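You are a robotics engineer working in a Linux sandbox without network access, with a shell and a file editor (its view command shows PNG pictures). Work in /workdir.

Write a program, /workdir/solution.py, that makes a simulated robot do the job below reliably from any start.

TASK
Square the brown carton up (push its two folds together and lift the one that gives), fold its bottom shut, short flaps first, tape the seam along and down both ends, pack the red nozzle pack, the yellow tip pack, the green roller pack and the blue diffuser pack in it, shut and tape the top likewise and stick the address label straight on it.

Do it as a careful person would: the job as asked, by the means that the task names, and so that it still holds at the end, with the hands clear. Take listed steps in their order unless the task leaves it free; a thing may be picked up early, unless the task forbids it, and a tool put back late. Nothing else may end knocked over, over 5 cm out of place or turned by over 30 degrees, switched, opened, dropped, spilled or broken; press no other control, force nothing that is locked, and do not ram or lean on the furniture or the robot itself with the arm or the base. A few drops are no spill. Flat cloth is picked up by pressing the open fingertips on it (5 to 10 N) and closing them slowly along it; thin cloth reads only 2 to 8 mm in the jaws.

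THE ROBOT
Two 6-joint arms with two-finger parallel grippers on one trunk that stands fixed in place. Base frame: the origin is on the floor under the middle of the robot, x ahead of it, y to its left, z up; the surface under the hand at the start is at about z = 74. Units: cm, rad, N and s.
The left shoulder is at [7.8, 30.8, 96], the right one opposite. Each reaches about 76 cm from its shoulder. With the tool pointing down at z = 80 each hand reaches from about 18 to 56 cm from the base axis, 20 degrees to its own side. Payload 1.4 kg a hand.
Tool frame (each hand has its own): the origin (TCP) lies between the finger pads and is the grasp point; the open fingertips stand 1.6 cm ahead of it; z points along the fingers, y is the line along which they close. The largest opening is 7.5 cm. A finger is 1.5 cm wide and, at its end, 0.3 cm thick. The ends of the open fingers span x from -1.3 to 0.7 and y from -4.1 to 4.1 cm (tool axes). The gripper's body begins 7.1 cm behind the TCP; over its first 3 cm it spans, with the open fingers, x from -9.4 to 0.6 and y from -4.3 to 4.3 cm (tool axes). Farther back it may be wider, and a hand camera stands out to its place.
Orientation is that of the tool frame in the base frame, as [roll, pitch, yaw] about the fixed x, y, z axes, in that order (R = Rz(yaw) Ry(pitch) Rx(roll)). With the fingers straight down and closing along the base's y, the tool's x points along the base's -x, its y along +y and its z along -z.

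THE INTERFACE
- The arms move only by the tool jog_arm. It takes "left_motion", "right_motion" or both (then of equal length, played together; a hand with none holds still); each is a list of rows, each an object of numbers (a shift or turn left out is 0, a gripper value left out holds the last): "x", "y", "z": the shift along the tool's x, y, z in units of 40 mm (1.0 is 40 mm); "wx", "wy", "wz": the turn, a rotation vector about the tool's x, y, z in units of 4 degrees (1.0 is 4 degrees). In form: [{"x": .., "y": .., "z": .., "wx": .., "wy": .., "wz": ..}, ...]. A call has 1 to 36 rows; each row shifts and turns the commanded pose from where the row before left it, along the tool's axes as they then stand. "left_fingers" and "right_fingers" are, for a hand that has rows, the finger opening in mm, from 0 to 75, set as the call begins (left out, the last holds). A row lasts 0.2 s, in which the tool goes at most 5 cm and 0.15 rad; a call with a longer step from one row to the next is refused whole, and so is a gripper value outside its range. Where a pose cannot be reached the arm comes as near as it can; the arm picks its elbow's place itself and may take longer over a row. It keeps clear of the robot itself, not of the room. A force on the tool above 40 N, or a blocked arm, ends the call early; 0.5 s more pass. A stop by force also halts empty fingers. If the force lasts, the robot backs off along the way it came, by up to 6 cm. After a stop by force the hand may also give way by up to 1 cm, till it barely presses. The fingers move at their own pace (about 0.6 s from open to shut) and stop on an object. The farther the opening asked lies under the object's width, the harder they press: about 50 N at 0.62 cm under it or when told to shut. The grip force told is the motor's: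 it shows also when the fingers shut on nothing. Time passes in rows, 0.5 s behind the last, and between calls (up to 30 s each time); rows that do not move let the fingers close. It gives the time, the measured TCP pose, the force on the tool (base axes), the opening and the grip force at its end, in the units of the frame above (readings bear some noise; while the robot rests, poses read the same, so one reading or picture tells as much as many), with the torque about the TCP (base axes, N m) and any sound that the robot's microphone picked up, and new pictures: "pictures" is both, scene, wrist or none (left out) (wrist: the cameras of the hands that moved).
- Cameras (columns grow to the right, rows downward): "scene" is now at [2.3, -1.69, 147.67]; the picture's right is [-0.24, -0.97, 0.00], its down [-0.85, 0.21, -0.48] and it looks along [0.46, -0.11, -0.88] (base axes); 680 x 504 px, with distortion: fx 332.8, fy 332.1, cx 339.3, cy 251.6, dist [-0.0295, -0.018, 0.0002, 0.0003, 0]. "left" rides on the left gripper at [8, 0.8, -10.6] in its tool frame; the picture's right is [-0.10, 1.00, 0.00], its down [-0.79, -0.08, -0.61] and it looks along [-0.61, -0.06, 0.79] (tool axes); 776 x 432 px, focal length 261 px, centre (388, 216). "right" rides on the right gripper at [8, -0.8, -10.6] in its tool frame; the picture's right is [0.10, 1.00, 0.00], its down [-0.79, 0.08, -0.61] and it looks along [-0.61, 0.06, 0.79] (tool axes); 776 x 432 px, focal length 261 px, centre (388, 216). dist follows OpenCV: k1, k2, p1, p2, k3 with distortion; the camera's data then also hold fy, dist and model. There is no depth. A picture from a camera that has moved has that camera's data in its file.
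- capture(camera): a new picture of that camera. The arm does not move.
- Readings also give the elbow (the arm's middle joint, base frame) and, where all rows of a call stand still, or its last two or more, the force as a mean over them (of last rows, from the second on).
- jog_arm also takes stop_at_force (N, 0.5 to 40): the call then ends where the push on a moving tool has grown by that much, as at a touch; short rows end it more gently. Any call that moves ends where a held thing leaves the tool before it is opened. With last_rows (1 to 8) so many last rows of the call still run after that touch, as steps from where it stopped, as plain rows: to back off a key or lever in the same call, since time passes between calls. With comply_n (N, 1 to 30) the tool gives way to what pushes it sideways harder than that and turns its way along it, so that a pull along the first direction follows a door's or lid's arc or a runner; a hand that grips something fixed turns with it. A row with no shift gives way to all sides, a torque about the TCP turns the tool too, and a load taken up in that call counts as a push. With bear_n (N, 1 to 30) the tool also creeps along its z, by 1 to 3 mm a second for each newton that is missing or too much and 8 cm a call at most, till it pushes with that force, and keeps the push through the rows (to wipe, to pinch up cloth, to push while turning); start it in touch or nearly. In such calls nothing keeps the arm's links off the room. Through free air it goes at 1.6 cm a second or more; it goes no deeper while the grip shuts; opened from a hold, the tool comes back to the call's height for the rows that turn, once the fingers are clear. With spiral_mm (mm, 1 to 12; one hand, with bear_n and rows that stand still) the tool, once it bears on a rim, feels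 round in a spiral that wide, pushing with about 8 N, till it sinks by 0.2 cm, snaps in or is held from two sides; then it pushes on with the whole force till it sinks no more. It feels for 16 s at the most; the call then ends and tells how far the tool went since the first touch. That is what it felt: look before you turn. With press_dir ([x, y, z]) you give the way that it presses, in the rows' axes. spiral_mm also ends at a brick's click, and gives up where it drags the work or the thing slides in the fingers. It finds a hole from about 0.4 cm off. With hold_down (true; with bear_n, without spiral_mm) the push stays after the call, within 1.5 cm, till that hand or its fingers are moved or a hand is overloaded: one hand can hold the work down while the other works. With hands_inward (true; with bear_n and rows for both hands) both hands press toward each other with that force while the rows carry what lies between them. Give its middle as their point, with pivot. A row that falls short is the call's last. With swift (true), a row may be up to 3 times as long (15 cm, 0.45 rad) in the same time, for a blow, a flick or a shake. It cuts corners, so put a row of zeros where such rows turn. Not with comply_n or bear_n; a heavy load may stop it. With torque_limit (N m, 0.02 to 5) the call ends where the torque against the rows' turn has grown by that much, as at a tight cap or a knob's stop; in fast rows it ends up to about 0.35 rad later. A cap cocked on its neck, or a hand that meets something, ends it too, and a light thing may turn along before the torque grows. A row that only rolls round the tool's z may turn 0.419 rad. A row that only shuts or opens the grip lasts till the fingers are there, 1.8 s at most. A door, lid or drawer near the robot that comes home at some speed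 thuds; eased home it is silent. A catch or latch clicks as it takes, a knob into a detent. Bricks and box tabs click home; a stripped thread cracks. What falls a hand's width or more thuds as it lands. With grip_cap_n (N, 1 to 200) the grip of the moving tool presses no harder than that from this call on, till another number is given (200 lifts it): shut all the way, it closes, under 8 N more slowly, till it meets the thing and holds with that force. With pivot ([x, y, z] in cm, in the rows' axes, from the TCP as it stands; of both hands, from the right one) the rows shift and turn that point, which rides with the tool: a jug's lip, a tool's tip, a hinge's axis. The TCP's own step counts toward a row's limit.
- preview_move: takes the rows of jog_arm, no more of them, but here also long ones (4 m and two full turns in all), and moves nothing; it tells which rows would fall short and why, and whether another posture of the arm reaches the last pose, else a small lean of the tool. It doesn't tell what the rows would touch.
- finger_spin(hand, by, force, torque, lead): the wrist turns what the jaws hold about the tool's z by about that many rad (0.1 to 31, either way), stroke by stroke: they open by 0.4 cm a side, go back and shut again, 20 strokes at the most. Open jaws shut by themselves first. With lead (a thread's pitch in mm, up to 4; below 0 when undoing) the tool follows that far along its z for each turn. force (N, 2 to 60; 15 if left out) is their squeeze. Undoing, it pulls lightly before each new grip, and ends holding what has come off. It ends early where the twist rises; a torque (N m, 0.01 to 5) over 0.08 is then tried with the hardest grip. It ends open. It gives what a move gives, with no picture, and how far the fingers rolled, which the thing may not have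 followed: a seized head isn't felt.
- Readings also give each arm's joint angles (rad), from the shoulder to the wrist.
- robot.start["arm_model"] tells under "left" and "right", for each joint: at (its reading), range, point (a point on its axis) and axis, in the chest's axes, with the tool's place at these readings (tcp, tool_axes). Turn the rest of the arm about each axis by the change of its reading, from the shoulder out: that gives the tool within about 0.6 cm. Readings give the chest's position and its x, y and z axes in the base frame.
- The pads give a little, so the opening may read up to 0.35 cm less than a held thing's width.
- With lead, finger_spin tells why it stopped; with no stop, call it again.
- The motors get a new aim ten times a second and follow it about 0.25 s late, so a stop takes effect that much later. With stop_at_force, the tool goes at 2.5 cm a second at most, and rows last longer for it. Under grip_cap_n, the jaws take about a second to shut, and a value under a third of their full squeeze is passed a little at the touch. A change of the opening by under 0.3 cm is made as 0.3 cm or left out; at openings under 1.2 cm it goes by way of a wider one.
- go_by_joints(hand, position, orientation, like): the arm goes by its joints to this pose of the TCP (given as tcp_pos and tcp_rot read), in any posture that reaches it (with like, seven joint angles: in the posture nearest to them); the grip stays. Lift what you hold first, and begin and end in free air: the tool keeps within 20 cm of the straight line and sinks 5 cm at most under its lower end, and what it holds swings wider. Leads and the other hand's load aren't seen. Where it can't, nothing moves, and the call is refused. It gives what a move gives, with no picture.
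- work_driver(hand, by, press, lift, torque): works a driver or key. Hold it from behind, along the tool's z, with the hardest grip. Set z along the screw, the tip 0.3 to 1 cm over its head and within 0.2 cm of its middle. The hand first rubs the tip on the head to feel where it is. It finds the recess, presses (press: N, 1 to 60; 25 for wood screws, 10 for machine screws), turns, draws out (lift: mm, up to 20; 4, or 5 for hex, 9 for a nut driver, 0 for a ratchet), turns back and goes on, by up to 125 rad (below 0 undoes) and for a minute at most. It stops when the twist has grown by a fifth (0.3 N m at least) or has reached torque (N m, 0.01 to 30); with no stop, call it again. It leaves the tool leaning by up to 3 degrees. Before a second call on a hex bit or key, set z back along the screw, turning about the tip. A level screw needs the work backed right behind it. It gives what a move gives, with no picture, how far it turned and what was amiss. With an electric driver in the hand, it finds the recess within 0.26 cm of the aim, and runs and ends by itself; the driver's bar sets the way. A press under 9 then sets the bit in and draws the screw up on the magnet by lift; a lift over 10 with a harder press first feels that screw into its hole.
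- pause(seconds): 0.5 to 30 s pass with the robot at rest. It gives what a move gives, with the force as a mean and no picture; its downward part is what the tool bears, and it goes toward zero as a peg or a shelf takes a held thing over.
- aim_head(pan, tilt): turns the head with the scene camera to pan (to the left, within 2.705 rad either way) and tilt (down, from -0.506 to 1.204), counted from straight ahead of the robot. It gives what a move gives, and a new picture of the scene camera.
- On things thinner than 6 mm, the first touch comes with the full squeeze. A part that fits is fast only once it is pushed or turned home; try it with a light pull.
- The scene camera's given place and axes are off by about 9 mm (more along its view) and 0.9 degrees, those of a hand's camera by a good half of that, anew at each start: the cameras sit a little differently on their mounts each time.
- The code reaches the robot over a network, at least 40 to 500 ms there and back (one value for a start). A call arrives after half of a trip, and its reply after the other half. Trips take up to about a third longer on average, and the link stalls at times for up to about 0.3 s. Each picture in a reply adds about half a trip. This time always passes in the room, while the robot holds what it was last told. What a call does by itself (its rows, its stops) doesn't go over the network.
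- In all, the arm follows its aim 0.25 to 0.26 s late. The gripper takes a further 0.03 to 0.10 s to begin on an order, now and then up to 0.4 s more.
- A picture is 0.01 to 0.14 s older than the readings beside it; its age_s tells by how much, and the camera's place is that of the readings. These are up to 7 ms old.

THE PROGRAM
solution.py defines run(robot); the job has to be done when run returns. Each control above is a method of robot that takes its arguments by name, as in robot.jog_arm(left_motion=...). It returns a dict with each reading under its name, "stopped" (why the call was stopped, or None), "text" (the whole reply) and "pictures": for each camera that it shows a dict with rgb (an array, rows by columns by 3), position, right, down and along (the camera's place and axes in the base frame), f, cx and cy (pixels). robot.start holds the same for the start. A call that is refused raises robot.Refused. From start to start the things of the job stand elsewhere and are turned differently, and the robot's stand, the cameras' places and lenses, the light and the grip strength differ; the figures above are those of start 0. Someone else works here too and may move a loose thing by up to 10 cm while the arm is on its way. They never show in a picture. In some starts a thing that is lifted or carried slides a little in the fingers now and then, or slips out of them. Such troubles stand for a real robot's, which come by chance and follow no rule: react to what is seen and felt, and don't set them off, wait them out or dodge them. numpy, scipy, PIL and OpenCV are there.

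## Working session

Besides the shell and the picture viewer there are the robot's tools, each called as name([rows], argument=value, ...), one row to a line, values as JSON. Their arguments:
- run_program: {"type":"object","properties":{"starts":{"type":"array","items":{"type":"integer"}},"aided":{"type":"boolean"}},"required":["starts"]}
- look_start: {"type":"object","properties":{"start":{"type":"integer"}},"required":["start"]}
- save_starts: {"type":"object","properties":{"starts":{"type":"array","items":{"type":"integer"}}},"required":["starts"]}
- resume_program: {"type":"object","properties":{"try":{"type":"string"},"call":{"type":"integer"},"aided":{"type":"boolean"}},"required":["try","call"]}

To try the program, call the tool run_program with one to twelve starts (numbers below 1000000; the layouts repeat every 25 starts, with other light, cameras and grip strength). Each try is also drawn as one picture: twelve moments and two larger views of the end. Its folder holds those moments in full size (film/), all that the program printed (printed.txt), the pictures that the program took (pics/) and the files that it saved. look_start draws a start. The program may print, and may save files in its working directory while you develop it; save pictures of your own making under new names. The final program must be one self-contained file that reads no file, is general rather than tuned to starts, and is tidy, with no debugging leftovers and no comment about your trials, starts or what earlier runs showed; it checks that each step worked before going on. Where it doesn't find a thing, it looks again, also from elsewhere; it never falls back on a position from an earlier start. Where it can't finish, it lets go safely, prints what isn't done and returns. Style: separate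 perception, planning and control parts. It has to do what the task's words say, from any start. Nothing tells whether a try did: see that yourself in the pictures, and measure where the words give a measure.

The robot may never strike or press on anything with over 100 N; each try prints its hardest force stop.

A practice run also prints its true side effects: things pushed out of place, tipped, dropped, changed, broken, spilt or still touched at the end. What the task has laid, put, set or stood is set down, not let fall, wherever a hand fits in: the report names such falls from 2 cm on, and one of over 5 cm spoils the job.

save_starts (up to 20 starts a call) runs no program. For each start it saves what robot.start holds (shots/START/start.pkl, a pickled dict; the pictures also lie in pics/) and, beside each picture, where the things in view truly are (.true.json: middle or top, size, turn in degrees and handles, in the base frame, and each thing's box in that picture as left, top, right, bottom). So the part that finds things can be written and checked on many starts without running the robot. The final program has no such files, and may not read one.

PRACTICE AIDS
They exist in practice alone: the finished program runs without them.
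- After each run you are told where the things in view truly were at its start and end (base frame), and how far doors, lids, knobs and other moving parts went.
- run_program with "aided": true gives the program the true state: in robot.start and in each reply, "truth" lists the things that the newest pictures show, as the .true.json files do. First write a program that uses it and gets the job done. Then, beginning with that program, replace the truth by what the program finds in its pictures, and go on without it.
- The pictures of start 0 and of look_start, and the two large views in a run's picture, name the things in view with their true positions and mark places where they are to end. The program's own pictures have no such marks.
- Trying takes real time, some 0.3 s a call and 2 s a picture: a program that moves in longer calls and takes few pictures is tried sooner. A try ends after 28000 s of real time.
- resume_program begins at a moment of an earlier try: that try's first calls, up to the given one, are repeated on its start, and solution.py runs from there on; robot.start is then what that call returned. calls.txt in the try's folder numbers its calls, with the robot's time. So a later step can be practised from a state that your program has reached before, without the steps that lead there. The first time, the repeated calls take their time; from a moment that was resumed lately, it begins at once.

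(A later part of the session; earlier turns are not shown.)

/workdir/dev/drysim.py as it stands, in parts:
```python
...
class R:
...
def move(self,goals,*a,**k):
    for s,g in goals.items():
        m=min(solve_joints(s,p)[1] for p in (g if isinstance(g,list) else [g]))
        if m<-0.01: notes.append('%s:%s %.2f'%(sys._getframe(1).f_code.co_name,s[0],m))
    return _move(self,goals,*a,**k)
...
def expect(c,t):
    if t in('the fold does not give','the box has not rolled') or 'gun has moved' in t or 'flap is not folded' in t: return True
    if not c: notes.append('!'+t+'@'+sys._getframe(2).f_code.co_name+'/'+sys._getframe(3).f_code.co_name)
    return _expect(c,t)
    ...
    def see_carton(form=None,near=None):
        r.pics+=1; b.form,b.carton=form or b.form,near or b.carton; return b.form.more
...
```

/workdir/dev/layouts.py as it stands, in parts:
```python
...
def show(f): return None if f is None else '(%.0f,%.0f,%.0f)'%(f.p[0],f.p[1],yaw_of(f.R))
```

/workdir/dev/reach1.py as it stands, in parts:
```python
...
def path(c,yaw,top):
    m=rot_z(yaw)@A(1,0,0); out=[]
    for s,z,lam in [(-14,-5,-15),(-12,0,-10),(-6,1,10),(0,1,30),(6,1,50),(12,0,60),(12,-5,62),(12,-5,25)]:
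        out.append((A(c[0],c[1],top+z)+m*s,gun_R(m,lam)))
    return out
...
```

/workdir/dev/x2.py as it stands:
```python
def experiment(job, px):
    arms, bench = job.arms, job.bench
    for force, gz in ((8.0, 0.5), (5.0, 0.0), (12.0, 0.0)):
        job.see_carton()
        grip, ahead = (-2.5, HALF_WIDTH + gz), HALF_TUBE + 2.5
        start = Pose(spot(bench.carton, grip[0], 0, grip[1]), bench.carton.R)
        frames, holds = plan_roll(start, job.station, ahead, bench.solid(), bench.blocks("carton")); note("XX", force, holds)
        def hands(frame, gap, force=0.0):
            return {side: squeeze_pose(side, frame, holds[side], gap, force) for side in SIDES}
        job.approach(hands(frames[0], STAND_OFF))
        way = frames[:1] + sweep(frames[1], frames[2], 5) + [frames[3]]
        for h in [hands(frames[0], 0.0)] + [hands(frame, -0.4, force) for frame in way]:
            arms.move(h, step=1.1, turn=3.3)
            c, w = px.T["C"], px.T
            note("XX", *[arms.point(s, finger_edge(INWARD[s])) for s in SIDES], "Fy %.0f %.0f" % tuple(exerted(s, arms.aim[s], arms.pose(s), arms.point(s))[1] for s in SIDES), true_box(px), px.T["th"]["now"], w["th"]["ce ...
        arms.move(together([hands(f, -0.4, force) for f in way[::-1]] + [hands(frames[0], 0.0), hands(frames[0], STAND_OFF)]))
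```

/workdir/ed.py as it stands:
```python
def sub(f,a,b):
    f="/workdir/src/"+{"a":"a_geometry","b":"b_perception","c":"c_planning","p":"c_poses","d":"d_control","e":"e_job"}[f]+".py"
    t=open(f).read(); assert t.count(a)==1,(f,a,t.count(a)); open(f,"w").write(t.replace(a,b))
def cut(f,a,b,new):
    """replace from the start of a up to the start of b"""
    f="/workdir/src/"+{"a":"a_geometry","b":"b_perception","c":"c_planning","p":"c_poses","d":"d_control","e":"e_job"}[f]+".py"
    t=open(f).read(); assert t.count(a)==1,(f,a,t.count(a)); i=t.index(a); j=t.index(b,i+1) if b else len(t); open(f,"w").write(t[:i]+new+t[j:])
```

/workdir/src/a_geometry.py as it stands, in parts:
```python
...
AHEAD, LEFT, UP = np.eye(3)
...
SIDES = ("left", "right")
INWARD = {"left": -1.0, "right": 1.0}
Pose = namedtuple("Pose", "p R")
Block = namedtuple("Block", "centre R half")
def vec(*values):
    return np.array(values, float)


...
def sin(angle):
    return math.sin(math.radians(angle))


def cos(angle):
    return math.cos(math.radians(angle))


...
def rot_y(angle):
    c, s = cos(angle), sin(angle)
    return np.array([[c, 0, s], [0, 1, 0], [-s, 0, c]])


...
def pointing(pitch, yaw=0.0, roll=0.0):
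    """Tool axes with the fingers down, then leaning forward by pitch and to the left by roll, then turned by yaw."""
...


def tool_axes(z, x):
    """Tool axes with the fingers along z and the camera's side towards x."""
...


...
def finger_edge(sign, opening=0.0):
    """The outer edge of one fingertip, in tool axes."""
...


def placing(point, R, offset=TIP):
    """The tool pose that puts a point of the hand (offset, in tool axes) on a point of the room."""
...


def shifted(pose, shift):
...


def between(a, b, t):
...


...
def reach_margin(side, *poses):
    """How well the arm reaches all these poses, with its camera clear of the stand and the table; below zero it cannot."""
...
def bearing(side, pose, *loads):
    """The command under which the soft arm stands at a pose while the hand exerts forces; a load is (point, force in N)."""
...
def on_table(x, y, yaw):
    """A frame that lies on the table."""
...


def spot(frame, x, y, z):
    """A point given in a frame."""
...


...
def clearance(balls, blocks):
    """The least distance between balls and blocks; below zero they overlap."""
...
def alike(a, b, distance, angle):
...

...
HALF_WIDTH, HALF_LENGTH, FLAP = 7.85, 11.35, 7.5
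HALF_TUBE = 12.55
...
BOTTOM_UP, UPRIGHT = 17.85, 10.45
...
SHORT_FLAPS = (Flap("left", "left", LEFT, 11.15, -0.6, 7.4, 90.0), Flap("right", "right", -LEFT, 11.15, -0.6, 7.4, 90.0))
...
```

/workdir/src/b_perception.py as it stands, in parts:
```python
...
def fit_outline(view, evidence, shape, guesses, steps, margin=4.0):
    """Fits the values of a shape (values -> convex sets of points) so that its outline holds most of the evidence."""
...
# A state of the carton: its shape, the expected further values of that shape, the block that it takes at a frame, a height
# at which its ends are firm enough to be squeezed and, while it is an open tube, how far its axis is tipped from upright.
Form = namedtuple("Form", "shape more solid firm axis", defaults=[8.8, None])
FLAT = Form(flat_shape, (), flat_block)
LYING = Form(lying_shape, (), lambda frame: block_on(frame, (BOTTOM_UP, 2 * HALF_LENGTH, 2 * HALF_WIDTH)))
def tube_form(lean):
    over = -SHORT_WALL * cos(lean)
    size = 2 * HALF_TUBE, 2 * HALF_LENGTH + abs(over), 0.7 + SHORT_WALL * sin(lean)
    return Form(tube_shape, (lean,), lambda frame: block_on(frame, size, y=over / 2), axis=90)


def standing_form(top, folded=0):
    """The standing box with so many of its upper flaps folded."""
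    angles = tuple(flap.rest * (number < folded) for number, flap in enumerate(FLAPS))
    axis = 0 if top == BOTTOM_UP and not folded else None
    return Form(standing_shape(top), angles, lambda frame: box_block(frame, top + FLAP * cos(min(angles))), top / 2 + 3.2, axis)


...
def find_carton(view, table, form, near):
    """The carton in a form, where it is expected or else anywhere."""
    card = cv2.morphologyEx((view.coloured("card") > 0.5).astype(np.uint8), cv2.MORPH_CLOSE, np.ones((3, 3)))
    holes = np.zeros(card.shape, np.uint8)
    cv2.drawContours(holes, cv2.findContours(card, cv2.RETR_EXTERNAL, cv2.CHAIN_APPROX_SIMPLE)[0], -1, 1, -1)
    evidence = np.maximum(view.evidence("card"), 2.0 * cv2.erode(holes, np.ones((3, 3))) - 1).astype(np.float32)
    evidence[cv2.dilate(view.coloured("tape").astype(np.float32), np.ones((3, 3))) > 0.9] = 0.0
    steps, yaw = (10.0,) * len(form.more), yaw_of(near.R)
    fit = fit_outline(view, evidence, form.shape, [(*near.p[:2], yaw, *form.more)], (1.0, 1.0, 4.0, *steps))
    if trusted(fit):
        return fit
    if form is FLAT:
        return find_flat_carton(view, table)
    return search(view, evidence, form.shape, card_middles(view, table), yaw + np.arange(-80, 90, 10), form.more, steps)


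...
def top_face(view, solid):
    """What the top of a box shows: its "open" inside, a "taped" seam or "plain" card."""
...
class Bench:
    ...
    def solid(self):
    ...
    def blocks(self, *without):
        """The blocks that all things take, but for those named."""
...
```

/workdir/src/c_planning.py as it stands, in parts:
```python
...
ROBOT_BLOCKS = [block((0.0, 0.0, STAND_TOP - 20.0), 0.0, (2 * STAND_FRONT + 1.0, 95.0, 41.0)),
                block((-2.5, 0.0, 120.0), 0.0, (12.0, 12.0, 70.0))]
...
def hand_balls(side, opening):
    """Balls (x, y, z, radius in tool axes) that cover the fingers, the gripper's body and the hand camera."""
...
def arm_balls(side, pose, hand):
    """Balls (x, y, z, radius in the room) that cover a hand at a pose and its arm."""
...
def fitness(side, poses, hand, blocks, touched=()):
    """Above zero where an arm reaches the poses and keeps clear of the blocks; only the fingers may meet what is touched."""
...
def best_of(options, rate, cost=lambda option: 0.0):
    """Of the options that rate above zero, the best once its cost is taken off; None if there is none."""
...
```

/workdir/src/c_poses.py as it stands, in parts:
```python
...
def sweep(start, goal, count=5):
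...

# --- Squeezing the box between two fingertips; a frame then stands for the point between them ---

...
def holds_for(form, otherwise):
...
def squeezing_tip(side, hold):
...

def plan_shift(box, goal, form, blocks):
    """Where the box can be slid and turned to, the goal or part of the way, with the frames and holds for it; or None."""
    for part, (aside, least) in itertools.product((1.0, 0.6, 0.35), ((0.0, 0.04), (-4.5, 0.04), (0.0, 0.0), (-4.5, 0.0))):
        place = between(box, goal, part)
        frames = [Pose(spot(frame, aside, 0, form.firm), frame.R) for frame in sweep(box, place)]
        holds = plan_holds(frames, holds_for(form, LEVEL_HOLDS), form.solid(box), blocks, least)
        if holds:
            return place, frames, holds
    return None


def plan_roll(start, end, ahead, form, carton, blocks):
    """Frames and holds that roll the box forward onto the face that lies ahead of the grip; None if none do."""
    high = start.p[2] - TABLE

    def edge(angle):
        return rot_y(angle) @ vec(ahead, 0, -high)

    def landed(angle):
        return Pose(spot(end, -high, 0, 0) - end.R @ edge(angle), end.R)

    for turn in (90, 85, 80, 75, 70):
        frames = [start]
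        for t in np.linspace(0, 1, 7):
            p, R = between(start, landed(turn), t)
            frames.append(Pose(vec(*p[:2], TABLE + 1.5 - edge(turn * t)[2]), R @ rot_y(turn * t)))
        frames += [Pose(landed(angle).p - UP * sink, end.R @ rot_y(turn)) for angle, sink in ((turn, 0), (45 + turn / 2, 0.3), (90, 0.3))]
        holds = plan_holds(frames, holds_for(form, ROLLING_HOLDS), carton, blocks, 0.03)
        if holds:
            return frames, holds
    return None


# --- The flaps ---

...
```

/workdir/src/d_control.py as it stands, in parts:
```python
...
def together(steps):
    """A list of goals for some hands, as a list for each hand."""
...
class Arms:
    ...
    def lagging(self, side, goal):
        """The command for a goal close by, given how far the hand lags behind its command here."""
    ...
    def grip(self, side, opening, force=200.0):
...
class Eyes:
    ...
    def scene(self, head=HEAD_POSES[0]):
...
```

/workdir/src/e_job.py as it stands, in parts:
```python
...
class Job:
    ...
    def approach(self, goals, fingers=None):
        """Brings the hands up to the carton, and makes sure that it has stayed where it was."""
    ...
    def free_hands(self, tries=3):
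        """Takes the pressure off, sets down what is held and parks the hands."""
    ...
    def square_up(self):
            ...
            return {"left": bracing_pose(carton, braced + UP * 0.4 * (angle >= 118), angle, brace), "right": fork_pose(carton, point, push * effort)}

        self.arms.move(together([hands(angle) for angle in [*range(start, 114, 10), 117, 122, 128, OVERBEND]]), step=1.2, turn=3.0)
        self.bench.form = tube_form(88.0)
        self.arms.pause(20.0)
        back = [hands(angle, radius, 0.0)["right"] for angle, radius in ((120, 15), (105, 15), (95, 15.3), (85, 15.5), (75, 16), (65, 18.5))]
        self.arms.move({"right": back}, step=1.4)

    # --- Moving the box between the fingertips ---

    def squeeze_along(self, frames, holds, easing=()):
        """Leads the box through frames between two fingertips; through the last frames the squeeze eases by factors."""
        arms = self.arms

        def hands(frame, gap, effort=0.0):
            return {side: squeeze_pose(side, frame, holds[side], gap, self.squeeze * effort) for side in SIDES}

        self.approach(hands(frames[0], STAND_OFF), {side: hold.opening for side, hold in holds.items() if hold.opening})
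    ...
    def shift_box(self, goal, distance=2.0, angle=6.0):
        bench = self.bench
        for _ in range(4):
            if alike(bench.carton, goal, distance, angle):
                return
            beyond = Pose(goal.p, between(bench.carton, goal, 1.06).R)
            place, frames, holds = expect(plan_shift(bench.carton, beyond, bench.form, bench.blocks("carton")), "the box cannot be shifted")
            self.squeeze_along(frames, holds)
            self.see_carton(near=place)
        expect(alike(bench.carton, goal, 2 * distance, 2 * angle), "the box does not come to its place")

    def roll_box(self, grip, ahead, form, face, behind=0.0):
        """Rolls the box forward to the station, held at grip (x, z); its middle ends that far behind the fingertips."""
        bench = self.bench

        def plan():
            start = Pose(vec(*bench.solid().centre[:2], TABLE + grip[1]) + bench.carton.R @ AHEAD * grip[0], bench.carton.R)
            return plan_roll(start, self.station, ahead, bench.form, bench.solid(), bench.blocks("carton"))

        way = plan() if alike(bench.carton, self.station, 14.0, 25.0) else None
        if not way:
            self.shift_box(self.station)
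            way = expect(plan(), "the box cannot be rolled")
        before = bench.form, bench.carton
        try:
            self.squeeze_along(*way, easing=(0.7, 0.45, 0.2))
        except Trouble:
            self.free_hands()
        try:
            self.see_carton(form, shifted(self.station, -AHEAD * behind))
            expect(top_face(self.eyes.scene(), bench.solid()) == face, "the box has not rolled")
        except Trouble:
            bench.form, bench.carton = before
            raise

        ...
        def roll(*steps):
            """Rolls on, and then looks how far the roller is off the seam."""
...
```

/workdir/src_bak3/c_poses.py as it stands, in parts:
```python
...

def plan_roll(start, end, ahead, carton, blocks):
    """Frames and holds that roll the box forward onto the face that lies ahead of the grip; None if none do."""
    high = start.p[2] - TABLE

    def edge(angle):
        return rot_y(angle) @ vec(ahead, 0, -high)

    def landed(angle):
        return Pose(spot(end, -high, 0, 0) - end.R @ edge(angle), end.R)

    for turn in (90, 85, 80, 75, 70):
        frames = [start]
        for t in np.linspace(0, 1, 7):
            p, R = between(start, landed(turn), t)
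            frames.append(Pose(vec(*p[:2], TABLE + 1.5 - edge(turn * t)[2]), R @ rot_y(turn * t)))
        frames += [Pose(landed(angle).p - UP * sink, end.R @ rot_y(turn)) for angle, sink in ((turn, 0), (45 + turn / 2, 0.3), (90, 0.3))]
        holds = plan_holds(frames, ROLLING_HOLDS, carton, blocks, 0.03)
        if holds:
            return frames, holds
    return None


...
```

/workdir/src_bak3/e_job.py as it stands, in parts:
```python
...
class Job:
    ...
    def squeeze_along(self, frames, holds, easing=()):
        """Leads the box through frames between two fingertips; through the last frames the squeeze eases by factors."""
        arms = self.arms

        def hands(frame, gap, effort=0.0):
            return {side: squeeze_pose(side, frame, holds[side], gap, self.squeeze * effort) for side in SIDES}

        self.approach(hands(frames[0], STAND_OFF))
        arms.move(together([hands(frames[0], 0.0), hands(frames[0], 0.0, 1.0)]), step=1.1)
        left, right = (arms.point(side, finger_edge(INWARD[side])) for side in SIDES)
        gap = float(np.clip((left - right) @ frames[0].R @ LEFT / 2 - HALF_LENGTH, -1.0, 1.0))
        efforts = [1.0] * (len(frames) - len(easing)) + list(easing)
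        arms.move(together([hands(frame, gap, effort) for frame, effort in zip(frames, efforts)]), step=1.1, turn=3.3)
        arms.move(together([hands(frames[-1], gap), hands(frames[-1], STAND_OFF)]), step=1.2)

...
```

```bash
cd /workdir; cat ed.py; grep -n "opening\|\.axis\|holds_for\|squeezing_tip\|LIGHT_SQUEEZE\|FIRM_SQUEEZE\|self.squeeze\b" src/c_poses.py src/e_job.py | cut -c1-170; grep -n "def room_needed" -A8 src/c_poses.py; grep -n "class Bench" -A32 src/*.py | cut -c1-200; grep -n "def tube_shape" -A14 src/b_perception.py; cat dev/drysim.py
```

```text
def sub(f,a,b):
    f="/workdir/src/"+{"a":"a_geometry","b":"b_perception","c":"c_planning","p":"c_poses","d":"d_control","e":"e_job"}[f]+".py"
    t=open(f).read(); assert t.count(a)==1,(f,a,t.count(a)); open(f,"w").write(t.replace(a,b))
def cut(f,a,b,new):
    """replace from the start of a up to the start of b"""
    f="/workdir/src/"+{"a":"a_geometry","b":"b_perception","c":"c_planning","p":"c_poses","d":"d_control","e":"e_job"}[f]+".py"
    t=open(f).read(); assert t.count(a)==1,(f,a,t.count(a)); i=t.index(a); j=t.index(b,i+1) if b else len(t); open(f,"w").write(t[:i]+new+t[j:])
src/c_poses.py:104:Hold = namedtuple("Hold", "pitch lean opening")
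src/c_poses.py:107:LIGHT_SQUEEZE, FIRM_SQUEEZE, STAND_OFF = 5.5, 8.0, 2.8
src/c_poses.py:110:def holds_for(form, otherwise):
src/c_poses.py:111:    if form.axis is None:
src/c_poses.py:113:    return [Hold(form.axis + turn, lean, FULL_OPENING) for turn in range(-40, 30, 5) for lean in (64, 68, 72)]
src/c_poses.py:116:def squeezing_tip(side, hold):
src/c_poses.py:117:    return TIP + 0.6 * AHEAD if hold.opening else finger_edge(INWARD[side])
src/c_poses.py:122:    R = tool_axes(forward @ -UP * cos(hold.lean) + inward * sin(hold.lean), inward if hold.opening else forward @ -AHEAD)
src/c_poses.py:124:    pose = placing(point, frame.R @ R, squeezing_tip(side, hold))
src/c_poses.py:131:        hand = hand_balls(side, hold.opening)
src/c_poses.py:133:        commands = [squeeze_pose(side, frame, hold, 0.0, FIRM_SQUEEZE) for frame in frames[::2]]
src/c_poses.py:138:        return 0.01 * abs(hold.lean - 72) + 0.07 * abs(sin(2 * hold.pitch)) if hold.opening else 0.0006 * abs(hold.lean - 43)
src/c_poses.py:149:        holds = plan_holds(frames, holds_for(form, LEVEL_HOLDS), form.solid(box), blocks, least)
src/c_poses.py:171:        holds = plan_holds(frames, holds_for(form, ROLLING_HOLDS), carton, blocks, 0.03)
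src/e_job.py:36:        self.squeeze = LIGHT_SQUEEZE
src/e_job.py:86:            if self.gun_rest and arms.opening("right") < 1.5 or self.held and arms.opening(self.held[0]) < 2.0:
src/e_job.py:91:                if not len(arms.load[side]) and 0.6 < arms.opening(side) < 6.5:
src/e_job.py:92:                    arms.grip(side, arms.opening(side) + 1.0)
src/e_job.py:154:        if not 2.2 < arms.opening(side) < 6.6:
src/e_job.py:170:        arms.let_go(side, min(arms.opening(side) + 2.2, FULL_OPENING))
src/e_job.py:312:            return {side: squeeze_pose(side, frame, holds[side], gap, self.squeeze * effort) for side in SIDES}
src/e_job.py:314:        self.approach(hands(frames[0], STAND_OFF), {side: hold.opening for side, hold in holds.items() if hold.opening})
src/e_job.py:316:        left, right = (arms.point(side, squeezing_tip(side, holds[side])) for side in SIDES)
src/e_job.py:362:        self.squeeze = FIRM_SQUEEZE
src/e_job.py:438:    def reach_for_gun(self, over, opening):
src/e_job.py:442:        self.arms.settle({"right": over}, {"right": opening})
src/e_job.py:452:        held = abs(arms.opening("right") - 2.6) < 0.8
src/e_job.py:472:        if abs(arms.opening("right") - 2.6) > 0.6:
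src/e_job.py:638:            arms.let_go("left", arms.opening("left") + 0.9)
302:def room_needed(station):
303-    """The room that the box and the hands take at the station, with what the box hides behind it."""
304-    return [block_on(station, (80.0, 60.0, 10.0), x=22.0, y=-12.0)]
305-
306-
307-# --- The tape gun ---
308-
309-GUN_GRASP = Pose(vec(-5.8, -1.75, -0.8), pointing(-12, 180))
310-GUN_MIDDLE, GUN_WEIGHT = vec(2.2, -1.0, 0.0), 5.0
src/b_perception.py:436:class Bench:
src/b_perception.py-437-    """Where the things were last seen. Packs that are not yet in the box are loose; those on the table have a place."""
src/b_perception.py-438-
src/b_perception.py-439-    def __init__(self):
src/b_perception.py-440-        self.table = self.label = self.gun = self.carton = None
src/b_perception.py-441-        self.form, self.leaflet, self.packs, self.loose = FLAT, [], {}, list(PACKS)
src/b_perception.py-442-
src/b_perception.py-443-    def solid(self):
src/b_perception.py-444-        return self.form.solid(self.carton)
src/b_perception.py-445-
src/b_perception.py-446-    def fixtures(self):
src/b_perception.py-447-        return [*self.leaflet, feeder_block(self.label)]
src/b_perception.py-448-
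src/b_perception.py-449-    def blocks(self, *without):
src/b_perception.py-450-        """The blocks that all things take, but for those named."""
src/b_perception.py-451-        if self.carton is None:
src/b_perception.py-452-            return [block((60.0, 0.0, TABLE + 5.0), 0.0, (80.0, 180.0, 10.0))]
src/b_perception.py-453-        things = {"carton": [self.solid()], "gun": gun_blocks(self.gun) if self.gun else [],
src/b_perception.py-454-                  **{name: [pack_block(pack)] for name, pack in self.packs.items()}}
src/b_perception.py-455-        return self.fixtures() + [part for name, parts in things.items() if name not in without for part in parts]
204:def tube_shape(values):
205-    """The carton lying as a tube; the fourth value is the angle at which its short walls stand."""
206-    frame, lean = on_table(*values[:3]), values[3]
207-    section = [(y + up * 15.0 * cos(180 - lean), up * (0.7 + 15.0 * sin(lean))) for y in (-HALF_LENGTH, HALF_LENGTH) for up in (0, 1)]
208-    return [np.array([spot(frame, x, y, z) for x in (-HALF_TUBE, HALF_TUBE) for y, z in section])]
209-
210-
211-def lying_shape(values):
212-    return [corners(block_on(on_table(*values), (BOTTOM_UP, 2 * HALF_LENGTH, 2 * HALF_WIDTH)))]
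213-
214-
215-def standing_shape(top):
216-    """The carton with its upper flaps shutting at top; after its place come these flaps' angles."""
217-    def shape(values):
218-        frame = on_table(*values[:3])
# kinematic stand-in: follows the rows, things are where the job expects them
from layouts import *
for f in ('d_control','e_job'): exec(open(f'/workdir/src/{f}.py').read(),globals())
import lib
for k,v in list(globals().items()): setattr(lib,k,v)
class R:
    class Refused(Exception): pass
    def __init__(s,n): s.start=pickle.load(open(f'/workdir/shots/{n}/start.pkl','rb')); s.x=dict(s.start); s.t=0; s.calls=0; s.pics=0
    def jog_arm(s,**k):
        s.x=dict(s.x,stopped=None,text='',heard='rip'); s.calls+=1; s.t+=0.75+0.2*max(len(k.get(h+'_motion',[])) for h in SIDES)
        for h in SIDES:
            p=np.array(s.x[h+'_tcp_pos'],float); Q=Rotation.from_euler('xyz',s.x[h+'_tcp_rot'])
            for r in k.get(h+'_motion',[]):
                assert 4*norm([r[a] for a in 'xyz'])<=5 and np.radians(4*norm([r['w'+a] for a in 'xyz']))<=0.15
                p=p+Q.apply([4*r[a] for a in 'xyz']); Q=Q*Rotation.from_rotvec(np.radians([4*r['w'+a] for a in 'xyz']))
            s.x[h+'_tcp_pos']=p.tolist(); s.x[h+'_tcp_rot']=Q.as_euler('xyz').tolist()
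            if h+'_fingers' in k:
                g=k[h+'_fingers']/10
                if g==0 and 'grip_cap_n' in k:
                    f=sys._getframe()
                    while f and f.f_code.co_name not in('take_pack','take_gun','tow_gun'): f=f.f_back
                    if f: g=PACKS[f.f_locals['name']][1] if f.f_code.co_name=='take_pack' else 2.6
                s.x[h+'_finger_gap']=g
        return s.x
    def pause(s,seconds): s.t+=seconds; return s.x
notes=[]
_move=Arms.move
def move(self,goals,*a,**k):
    for s,g in goals.items():
        m=min(solve_joints(s,p)[1] for p in (g if isinstance(g,list) else [g]))
        if m<-0.01: notes.append('%s:%s %.2f'%(sys._getframe(1).f_code.co_name,s[0],m))
    return _move(self,goals,*a,**k)
Arms.move=move
_expect=expect
def expect(c,t):
    if t in('the fold does not give','the box has not rolled') or 'gun has moved' in t or 'flap is not folded' in t: return True
    if not c: notes.append('!'+t+'@'+sys._getframe(2).f_code.co_name+'/'+sys._getframe(3).f_code.co_name)
    return _expect(c,t)
Roller.correct=lambda s,o:None
_go=Roller.go
def go(s,a,h,l,f=(0,0),learn=None):
    _go(s,a,h,l,f,(0,0,0)); s.at=vec(0,a+(1 if a==-WALL and h>s.top+1.2 else 0),h-(1.5 if a>13 else 0))
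Roller.at=vec(0,0,0); Roller.go=go; Roller.place=lambda s:s.at
_tape=Job.tape
def tape(s,top): Roller.top=top; return _tape(s,top)
Job.tape=tape
def sim(n):
    L=layout(n); r=R(n); job=Job(r); b=job.bench; notes.clear(); g=globals()
    def look():
        job.park(); b.table=L['table']; b.leaflet=[L['leaflet']]; b.label=L['label']; job.gun_home=b.gun=L['gun']; b.carton=L['carton']; b.packs={k:Pack(*v,PACKS[k]) for k,v in L['packs'].items()}
    def see_carton(form=None,near=None):
        r.pics+=1; b.form,b.carton=form or b.form,near or b.carton; return b.form.more
    def count(*a): r.pics+=1
    job.look_round=look; job.see_carton=see_carton; job.see_things=job.see_gun=count; job.see_pack_below=lambda side,name:count() or b.packs[name]
    class V:
        def evidence(*a): pass
    job.eyes.scene=lambda: count() or V()
    g['find_roller']=lambda *a:Fit(np.zeros(4),0,1); g['taped_share']=lambda *a:(1,5); g['find_label']=lambda *a:Fit(None,1,0); g['fit_outline']=lambda v,e,s,gs,*a:Fit(gs[0],0,1)
    g['top_face']=lambda *a:''; g['shows_inside']=lambda *a:True; job.eyes.hand=lambda s:count(); g['find_roller_end']=lambda *a:Fit(np.zeros(3),0,1); job.see_shut_box=lambda top:(count(),b.carton)
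    g['find_stuck_label']=lambda v,box:Fit((0,0,yaw_of(box.R)),0,1)
    for m in ('put_pack','pull_pack','drag','tow_gun','squeeze_along'):
        def w(*a,m=m,f=getattr(job,m),**k):
            notes.append({'put_pack':lambda:job.held[0][0].upper()+job.held[1][0]+show(a[0]),'pull_pack':lambda:'pull-'+a[0],'drag':lambda:'drag'+show(a[0][-1]),'tow_gun':lambda:'tow'+show(a[0][0])+show(a[0][-1])+str(tuple(a[1])).replace(' ',''),'squeeze_along':lambda:('roll' if len(a[0])>6 else 'shift'+show(a[0][-1]))}[m]()); return f(*a,**k)
        setattr(job,m,w)
    t=time.time(); res='OK'
    job.attempt=lambda step,*a,tries=0: step(*a)
    for name,step in job.steps():
        try: step()
        except Trouble as e: res='FAIL '+name; break
    print(n,res,'%.0fs %d calls %d pics cpu %.0f'%(r.t,r.calls,r.pics,time.time()-t),' '.join(notes),flush=True)
for n in (range(25) if len(sys.argv)<2 else map(int,sys.argv[1:])): sim(n)
```

```bash
cd /workdir; cp -r src src_bak4; python3 - <<'E'
from ed import sub,cut
cut('p','# --- Squeezing the box between two fingertips','def plan_shift','''# --- Carrying the open tube by its short bottom flaps, which keeps it square ---

# How a hand nips its flap: its pitch (90 is along the tube) and its height over the flap's middle, both as the tube lay.
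Nip = namedtuple("Nip", "pitch height")
NIP_DEPTH, NIP_OPENING, NIP_BACK = 2.2, 6.0, 5.5


def tube_frame(place, roll):
    """The middle of the tube on a place, rolled forward by an angle."""
    return Pose(place.p + UP * (HALF_TUBE * sin(roll) + HALF_WIDTH * cos(roll)), place.R @ rot_y(roll))


def nip_pose(side, frame, nip, back=0.0):
    point = spot(frame, NIP_DEPTH - HALF_TUBE, -INWARD[side] * SHORT_FLAPS[0].half, nip.height)
    return placing(point, frame.R @ pointing(nip.pitch), UP * back)


def plan_nips(frames, blocks):
    """For both hands, a nip that lasts through the frames and keeps clear of the long flaps; None if there is none."""
    long_walls = [Block(spot(frames[0], 0, 0, way * (HALF_WIDTH + 1.2)), frames[0].R, vec(HALF_TUBE, HALF_LENGTH, 1.5)) for way in (-1, 1)]

    def rate(side, nip):
        hand = hand_balls(side, NIP_OPENING)
        poses = [nip_pose(side, frames[k], nip, back) for k in (0, -1) for back in (0.0, NIP_BACK)] + [nip_pose(side, frame, nip) for frame in frames[2:-1:2]]
        return min(fitness(side, poses[:1], hand, long_walls) + 0.03, fitness(side, poses, hand, [*blocks, *ROBOT_BLOCKS]))

    nips = [Nip(pitch, height) for pitch in range(20, 130, 5) for height in np.arange(-3.0, 3.1, 1.0)]
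    chosen = {side: best_of(nips, functools.partial(rate, side), lambda nip: 0.0004 * abs(nip.pitch - 90) + 0.005 * abs(nip.height)) for side in SIDES}
    return chosen if all(chosen.values()) else None


def plan_standing_up(start, end, blocks):
    """Two stages, each with its frames and nips, that roll the tube onto its far end; None if there are none."""
    for middle in (45, 38, 52, 30):
        stages = [[tube_frame(between(start, end, roll / 90), roll) for roll in np.linspace(*rolls, 7)] for rolls in ((0, middle), (middle, 90))]
        nips = [plan_nips(frames, blocks) for frames in stages]
        if all(nips):
            return list(zip(stages, nips))
    return None


def plan_carrying(start, end, roll, blocks):
    """Where the tube can be slid to, the end or part of the way, and the one stage for it; or None."""
    for part in (1.0, 0.6, 0.35):
        frames = [tube_frame(place, roll) for place in sweep(start, between(start, end, part))]
        nips = plan_nips(frames, blocks)
        if nips:
            return between(start, end, part), [(frames, nips)]
    return None


# --- Squeezing the box between two fingertips; a frame then stands for the point between them ---

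Hold = namedtuple("Hold", "pitch lean")
LEVEL_HOLDS = tuple(Hold(pitch, lean) for pitch in range(-30, 100, 10) for lean in (24, 30, 40, 50, 60))
ROLLING_HOLDS = tuple(Hold(pitch, lean) for pitch in range(50, 95, 5) for lean in (35, 45, 55))
LIGHT_SQUEEZE, FIRM_SQUEEZE, STAND_OFF = 5.5, 8.0, 2.8


def squeeze_pose(side, frame, hold, gap=0.0, force=0.0):
    forward, inward = rot_y(-hold.pitch), INWARD[side] * LEFT
    R = tool_axes(forward @ -UP * cos(hold.lean) + inward * sin(hold.lean), forward @ -AHEAD)
    point = frame.p - frame.R @ inward * (HALF_LENGTH + gap)
    pose = placing(point, frame.R @ R, finger_edge(INWARD[side]))
    return bearing(side, pose, (point, frame.R @ inward * force + 0.5 * UP)) if force else pose


def plan_holds(frames, holds, carton, blocks, least=0.0):
    """For both hands, a hold that lasts through the frames; None if there is none."""
    def rate(side, hold):
        hand = hand_balls(side, 0.0)
        poses = [squeeze_pose(side, frame, hold) for frame in frames[1::2]] + [squeeze_pose(side, frames[k], hold, STAND_OFF) for k in (0, -1)]
        commands = [squeeze_pose(side, frame, hold, 0.0, FIRM_SQUEEZE) for frame in frames[::2]]
        return min(reach_margin(side, *commands), 0.03 + fitness(side, [squeeze_pose(side, frames[0], hold)], hand, [], [carton]),
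                   fitness(side, poses, hand, [*blocks, *ROBOT_BLOCKS])) - least

    chosen = {side: best_of(holds, functools.partial(rate, side), lambda hold: 0.0006 * abs(hold.lean - 43)) for side in SIDES}
    return chosen if all(chosen.values()) else None


''')
sub('p','holds_for(form, LEVEL_HOLDS)','LEVEL_HOLDS')
sub('p','holds_for(form, ROLLING_HOLDS)','ROLLING_HOLDS')
sub('p','def plan_roll(start, end, ahead, form, carton, blocks)','def plan_roll(start, end, ahead, carton, blocks)')
sub('e','ahead, bench.form, bench.solid()','ahead, bench.solid()')
sub('e','self.approach(hands(frames[0], STAND_OFF), {side: hold.opening for side, hold in holds.items() if hold.opening})','self.approach(hands(frames[0], STAND_OFF))')
sub('e','squeezing_tip(side, holds[side])','finger_edge(INWARD[side])')
sub('b','''# at which its ends are firm enough to be squeezed and, while it is an open tube, how far its axis is tipped from upright.
Form = namedtuple("Form", "shape more solid firm axis", defaults=[8.8, None])''','''# at which its ends are firm enough to be squeezed and, while it is an open tube, how far it has been rolled.
Form = namedtuple("Form", "shape more solid firm roll", defaults=[8.8, None])''')
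sub('b','y=over / 2), axis=90)','y=over / 2), roll=0)')
sub('b','    axis = 0 if top == BOTTOM_UP and not folded else None','    roll = 90 if top == BOTTOM_UP and not folded else None')
sub('b','top / 2 + 3.2, axis)','top / 2 + 3.2, roll)')
sub('e','''    # --- Moving the box between the fingertips ---
''','''    # --- Moving the box ---

    def carry_tube(self, stages):
        """Leads the open tube by its short flaps through stages of frames; between them the hands nip anew, one by one."""
        arms = self.arms

        def hands(frame, nips, back=0.0):
            return {side: nip_pose(side, frame, nips[side], back) for side in SIDES}

        frames, nips = stages[0]
        self.approach(hands(frames[0], nips, NIP_BACK), dict.fromkeys(SIDES, NIP_OPENING))
        try:
            arms.move({side: arms.lagging(side, goal) for side, goal in hands(frames[0], nips).items()}, step=1.2)
            arms.move(dict(arms.aim), fingers=dict.fromkeys(SIDES, 0.0), wait=4, grip_cap_n=20.0)
            for number, (frames, nips) in enumerate(stages):
                for side in SIDES if number else ():
                    arms.grip(side, 4.0)
                    arms.move({side: hands(frames[0], nips)[side]}, turn=6.0)
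                    arms.grip(side, 0.0, 20.0)
                arms.move(together([hands(frame, nips) for frame in frames]), step=1.2)
        finally:
            arms.move(dict(arms.aim), fingers=dict.fromkeys(SIDES, NIP_OPENING), wait=2, grip_cap_n=200.0)
            arms.move({side: placing(*arms.aim[side], UP * NIP_BACK) for side in SIDES}, step=1.6)
''')
sub('e','''            beyond = Pose(goal.p, between(bench.carton, goal, 1.06).R)
            place, frames, holds = expect(plan_shift(bench.carton, beyond, bench.form, bench.blocks("carton")), "the box cannot be shifted")
            self.squeeze_along(frames, holds)
''','''            if bench.form.roll is None:
                beyond = Pose(goal.p, between(bench.carton, goal, 1.06).R)
                place, *way = expect(plan_shift(bench.carton, beyond, bench.form, bench.blocks("carton")), "the box cannot be shifted")
                self.squeeze_along(*way)
            else:
                place, stages = expect(plan_carrying(bench.carton, goal, bench.form.roll, bench.blocks("carton")), "the tube cannot be shifted")
                self.carry_tube(stages)
''')
cut('e','    def roll_box(self','    # --- The flaps ---','''    def roll_box(self, plan, roll, form, face, behind=0.0):
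        """Rolls the box forward by a plan into a form that shows a face on top; its middle ends that far behind the station."""
        bench = self.bench
        way = plan() if alike(bench.carton, self.station, 16.0, 25.0) else None
        if not way:
            self.shift_box(self.station)
            way = expect(plan(), "the box cannot be rolled")
        before = bench.form, bench.carton
        try:
            roll(way)
        except Trouble:
            self.free_hands()
        try:
            self.see_carton(form, shifted(self.station, -AHEAD * behind))
            expect(top_face(self.eyes.scene(), bench.solid()) == face, "the box has not rolled")
        except Trouble:
            bench.form, bench.carton = before
            raise

    def roll_squeezed(self, grip, ahead, *outcome):
        """Rolls the box between two fingertips that hold it at grip (x, z), onto the face that lies that far ahead of them."""
        bench = self.bench

        def plan():
            start = Pose(spot(bench.carton, grip[0], 0, grip[1]), bench.carton.R)
            return plan_roll(start, self.station, ahead, bench.solid(), bench.blocks("carton"))

        self.squeeze = FIRM_SQUEEZE
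        self.roll_box(plan, lambda way: self.squeeze_along(*way, easing=(0.7, 0.45, 0.2)), *outcome)

    def stand_bottom_up(self):
        bench = self.bench
        self.square_up()
        self.roll_box(lambda: plan_standing_up(bench.carton, self.station, bench.blocks("carton")), self.carry_tube, standing_form(BOTTOM_UP), "open")

    def lay_over(self):
        self.roll_squeezed((0.0, 11.5), HALF_WIDTH, LYING, "plain", 11.5 - BOTTOM_UP / 2)

    def stand_upright(self):
        self.roll_squeezed((11.5 - BOTTOM_UP / 2, HALF_WIDTH), BOTTOM_UP - 11.5, standing_form(UPRIGHT), "open")

''')
sub('b','''    fit = fit_outline(view, evidence, form.shape, [(*near.p[:2], yaw, *form.more)], (1.0, 1.0, 4.0, *steps))
''','''    leans = [(lean,) for lean in (45.0, 65.0, 90.0) if form.shape is tube_shape]
    fit = fit_outline(view, evidence, form.shape, [(*near.p[:2], yaw, *more) for more in (form.more, *leans)], (1.0, 1.0, 4.0, *steps))
''')
E
grep -n "def fit_outline" -A32 src/b_perception.py
python3 - <<'E'
t=open('/workdir/dev/drysim.py').read()
t=t.replace("'tow_gun','squeeze_along'):","'tow_gun','squeeze_along','carry_tube'):").replace("'pull_pack':lambda","'carry_tube':lambda:'carry'+show(a[0][0][0][0])+''.join(str([(n.pitch,int(n.height)) for n in s[1].values()]).replace(' ','') for s in a[0]),'pull_pack':lambda")
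open('/workdir/dev/drysim.py','w').write(t)
E
cd dev; python3 drysim.py 0 7 | cut -c1-400
```

```text
98:def fit_outline(view, evidence, shape, guesses, steps, margin=4.0):
99-    """Fits the values of a shape (values -> convex sets of points) so that its outline holds most of the evidence."""
100-    steps = np.asarray(steps, float)
101-    points = np.vstack([part for guess in guesses for part in shape(guess)])
102-    pixels = view.project(points)
103-    border = margin * view.K[0, 0] / norm(points.mean(axis=0) - view.position)
104-    low = np.maximum(pixels.min(axis=0) - border, 0).astype(int)
105-    high = np.minimum(pixels.max(axis=0) + border, evidence.shape[::-1]).astype(int)
106-    if (high - low).min() < 8:
107-        return Fit(np.array(guesses[0], float), 1.0, 0.0)
108-    zoom = 360.0 / (high - low).max()
109-    field = cv2.resize(evidence[low[1]:high[1], low[0]:high[0]], None, fx=zoom, fy=zoom, interpolation=cv2.INTER_LINEAR)
110-
111-    def outline(values):
112-        mask = np.zeros(field.shape, np.uint8)
113-        for part in shape(values):
114-            hull = cv2.convexHull(((view.project(part) - low + 0.5) * zoom - 0.5).astype(np.float32))
115-            cv2.fillConvexPoly(mask, np.round(np.clip(hull, -9999, 9999) * 16).astype(np.int32), 1, cv2.LINE_8, 4)
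116-        return mask
117-
118-    def held(values):
119-        return cv2.sumElems(cv2.copyTo(field, outline(values)))[0]
120-
121-    first = np.array(max(guesses, key=held), float)
122-    size = max(outline(first).sum(), 1)
123-    best = np.zeros(len(steps))
124-    for reach in (1.0, -0.5, 0.25):
125-        simplex = best + np.vstack([0 * best, reach * np.eye(len(steps))])
126-        best = optimize.minimize(lambda u: 2e-4 * u @ u - held(first + u * steps) / size, best, method="Nelder-Mead",
127-                                 options={"initial_simplex": simplex, "xatol": 0.03, "fatol": 1e-3, "maxfev": 70 * len(steps)}).x
128-    mask = outline(first + best * steps)
129-    inside, around = field[mask > 0], field[(cv2.distanceTransform(1 - mask, cv2.DIST_L2, 3) < 0.5 * zoom * border) & (mask == 0)]
130-    size = max(len(inside), 1)
0 FAIL standing it bottom up 137s 48 calls 9 pics cpu 5 Ly(41,28,-90) Lr(51,28,90) Lb(64,30,0) Lg(61,20,-135) drag(44,-10,-3) !the tube cannot be shifted@roll_box/stand_bottom_up
7 FAIL standing it bottom up 125s 39 calls 8 pics cpu 8 Ly(41,30,90) Lb(51,30,0) Lr(64,30,0) drag(41,-8,-3) !the tube cannot be shifted@roll_box/stand_bottom_up
```

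```bash
cd /workdir; cat > dev/t_pinch.py <<'E'
import sys; sys.path.insert(0,'/workdir')
exec(open('/workdir/src/a_geometry.py').read()+open('/workdir/src/b_perception.py').read()+open('/workdir/src/c_planning.py').read()+open('/workdir/src/c_poses.py').read())
np.set_printoptions(precision=1,suppress=True,linewidth=220)
f=tube_frame(on_table(44,-10,0),0)
walls=[Block(spot(f, 0, 0, way * (HALF_WIDTH + 1.2)), f.R, vec(HALF_TUBE, HALF_LENGTH, 1.5)) for way in (-1, 1)]
P=list(range(20,130,10)); print(P)
print('walls')
for h in (-3,-1,1,3): print(h,np.array([clearance(arm_balls('left',nip_pose('left',f,Nip(p,h)),hand_balls('left',6.0))[:-11],walls) for p in P]))
for x in (38,44,50):
  for roll in (0,45,90):
    f=tube_frame(between(on_table(x,-10,0),on_table(44,-3,0),roll/90),roll)
    for side in SIDES:
      for h in (0,3):
        print(x,roll,side,h,np.array([100*min(fitness(side,[nip_pose(side,f,Nip(p,h),b)],hand_balls(side,6.0),ROBOT_BLOCKS) for b in (0,)) for p in P]).round(),np.array([100*min(fitness(side,[nip_pose(side,f,Nip(p,h),b)],hand_balls(side,6.0),ROBOT_BLOCKS) for b in (5.5,)) for p in P]).round())
E
python3 dev/t_pinch.py
```

```text
[20, 30, 40, 50, 60, 70, 80, 90, 100, 110, 120]
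walls
-3 [-3.5 -3.5 -2.7 -2.3 -0.8  1.2  2.6  4.   3.5  3.   2.2]
-1 [-2.9 -2.8 -2.5 -1.4 -1.2  0.4  1.6  2.9  4.2  3.9  2.7]
1 [-1.9 -2.  -1.5 -1.5 -1.2 -0.5  0.8  1.6  2.5  3.5  1.6]
3 [-1.4 -1.2 -1.3 -1.3 -1.2 -1.1 -0.4  0.6  1.2  1.6  1.4]
38 0 left 0 [   9.   -9.  -25.  -25.  -25.  -25.  -25.  -34. -126. -152. -160.] [  15.   15.    7.  -19.  -25.  -25.  -25. -108. -194. -187. -181.]
38 0 left 3 [  15.   15.   -3.  -23.  -25.  -25.  -25.  -24. -121. -150. -160.] [  15.   15.   15.    6.  -21.  -25.  -25. -108. -192. -186. -182.]
38 0 right 0 [   9.   -9.  -25.  -25.  -25.  -30. -135. -169. -192. -206. -212.] [  15.   15.    7.  -19.  -25.  -25.  -25. -108. -305. -280. -257.]
38 0 right 3 [  15.   15.   -3.  -23.  -25.  -25. -125. -177. -198. -212. -217.] [  15.   15.   15.    6.  -21.  -25.  -25. -108. -305. -283. -262.]
38 45 left 0 [-40. -14.   6.  15.  15.  15.  15.  15.  15.  15.  15.] [-64. -56. -22.   2.  15.  15.  15.  15.  15.  15.  15.]
38 45 left 3 [-59. -43. -10.  12.  15.  15.  15.  15.  15.  15.  15.] [-66. -58. -49. -15.  11.  15.  15.  15.  15.  15.  15.]
38 45 right 0 [-17.   0.  15.  15.  15.  15.  15.  15.  15.  15.  15.] [-50. -25.  -5.  14.  15.  15.  15.  15.  15.  15.  15.]
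38 45 right 3 [-34. -13.   6.  15.  15.  15.  15.  15.  15.  15.  15.] [-74. -47. -19.   3.  15.  15.  15.  15.  15.  15.  15.]
38 90 left 0 [-107. -101.  -92.  -80.  -65.  -51.  -40.  -29.   14.   15.   15.] [-148. -142. -131. -117.  -99.  -78.  -54.  -38.  -18.   15.   15.]
38 90 left 3 [-130. -124. -115. -103.  -87.  -69.  -47.  -27.   -4.   15.   15.] [-171. -165. -154. -139. -121.  -99.  -74.  -46.  -25.   15.   15.]
38 90 right 0 [-108.  -97.  -86.  -75.  -64.  -54.  -43.   -5.   15.   15.   15.] [-133. -127. -117. -102.  -84.  -63.  -51.  -41.    1.   15.   15.]
38 90 right 3 [-114. -109. -100.  -88.  -72.  -53.  -41.  -29.   15.   15.   15.] [-157. -151. -140. -125. -107.  -84.  -59.  -38.  -18.   15.   15.]
44 0 left 0 [  15.   15.    9.    6.    7.    3.  -16.  -33.  -86. -119. -135.] [  15.   15.    7.  -19.  -25.  -25.  -25.  -33. -121. -148. -154.]
44 0 left 3 [  15.   15.   15.    6.    7.   11.    9.  -18.  -80. -116. -134.] [  15.   15.   15.    6.  -21.  -25.  -25.  -23. -117. -146. -155.]
44 0 right 0 [  15.   15.    9.    6.    5.   -6.  -81. -129. -155. -170. -178.] [  15.   15.    7.  -19.  -25.  -25. -129. -167. -186. -196. -199.]
44 0 right 3 [  15.   15.   15.    6.    7.   -4.  -52. -122. -155. -172. -182.] [  15.   15.   15.    6.  -21.  -25.  -96. -173. -192. -202. -204.]
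44 45 left 0 [-55. -33.  -3.  15.  15.  15.  15.  15.  15.  15.  15.] [-63. -54. -45.  -5.  15.  15.  15.  15.  15.  15.  15.]
44 45 left 3 [-58. -48. -30.   5.  15.  15.  15.  15.  15.  15.  15.] [-68. -56. -47. -38.   6.  15.  15.  15.  15.  15.  15.]
44 45 right 0 [-28.  -7.  13.  15.  15.  15.  15.  15.  15.  15.  15.] [-70. -38. -11.  11.  15.  15.  15.  15.  15.  15.  15.]
44 45 right 3 [-56. -24.  -0.  15.  15.  15.  15.  15.  15.  15.  15.] [-72. -63. -30.  -1.  15.  15.  15.  15.  15.  15.  15.]
44 90 left 0 [-107. -101.  -92.  -80.  -65.  -51.  -40.  -29.   14.   15.   15.] [-148. -142. -131. -117.  -99.  -78.  -54.  -38.  -18.   15.   15.]
44 90 left 3 [-130. -124. -115. -103.  -87.  -69.  -47.  -27.   -4.   15.   15.] [-171. -165. -154. -139. -121.  -99.  -74.  -46.  -25.   15.   15.]
44 90 right 0 [-108.  -97.  -86.  -75.  -64.  -54.  -43.   -5.   15.   15.   15.] [-133. -127. -117. -102.  -84.  -63.  -51.  -41.    1.   15.   15.]
44 90 right 3 [-114. -109. -100.  -88.  -72.  -53.  -41.  -29.   15.   15.   15.] [-157. -151. -140. -125. -107.  -84.  -59.  -38.  -18.   15.   15.]
50 0 left 0 [  15.   15.   15.   15.   15.    3.  -16.  -33.  -62.  -93. -111.] [  15.   15.   15.   15.   15.   15.   -8.  -33.  -85. -116. -129.]
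50 0 left 3 [  15.   15.   15.   15.   15.   15.    9.   -8.  -57.  -90. -110.] [  15.   15.   15.   15.   15.   15.   15.  -17.  -80. -114. -130.]
50 0 right 0 [  15.   15.   15.   15.   15.    3.  -41.  -87. -118. -138. -150.] [  15.   15.   15.   15.   13.   -2.  -69. -125. -151. -163. -169.]
50 0 right 3 [  15.   15.   15.   15.   15.   15.  -20.  -75. -113. -137. -151.] [  15.   15.   15.   15.   15.    1.  -36. -117. -151. -166. -173.]
50 45 left 0 [-54. -44. -19.  12.  15.  15.  15.  15.  15.  15.  15.] [-67. -52. -43. -18.  15.  15.  15.  15.  15.  15.  15.]
50 45 left 3 [-57. -46. -36. -10.  15.  15.  15.  15.  15.  15.  15.] [-88. -67. -44. -35.  -3.  15.  15.  15.  15.  15.  15.]
50 45 right 0 [-50. -18.   7.  15.  15.  15.  15.  15.  15.  15.  15.] [-68. -59. -21.   7.  15.  15.  15.  15.  15.  15.  15.]
50 45 right 3 [-63. -53. -10.  15.  15.  15.  15.  15.  15.  15.  15.] [-70. -60. -51.  -9.  15.  15.  15.  15.  15.  15.  15.]
50 90 left 0 [-107. -101.  -92.  -80.  -65.  -51.  -40.  -29.   14.   15.   15.] [-148. -142. -131. -117.  -99.  -78.  -54.  -38.  -18.   15.   15.]
50 90 left 3 [-130. -124. -115. -103.  -87.  -69.  -47.  -27.   -4.   15.   15.] [-171. -165. -154. -139. -121.  -99.  -74.  -46.  -25.   15.   15.]
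50 90 right 0 [-108.  -97.  -86.  -75.  -64.  -54.  -43.   -5.   15.   15.   15.] [-133. -127. -117. -102.  -84.  -63.  -51.  -41.    1.   15.   15.]
50 90 right 3 [-114. -109. -100.  -88.  -72.  -53.  -41.  -29.   15.   15.   15.] [-157. -151. -140. -125. -107.  -84.  -59.  -38.  -18.   15.   15.]
```

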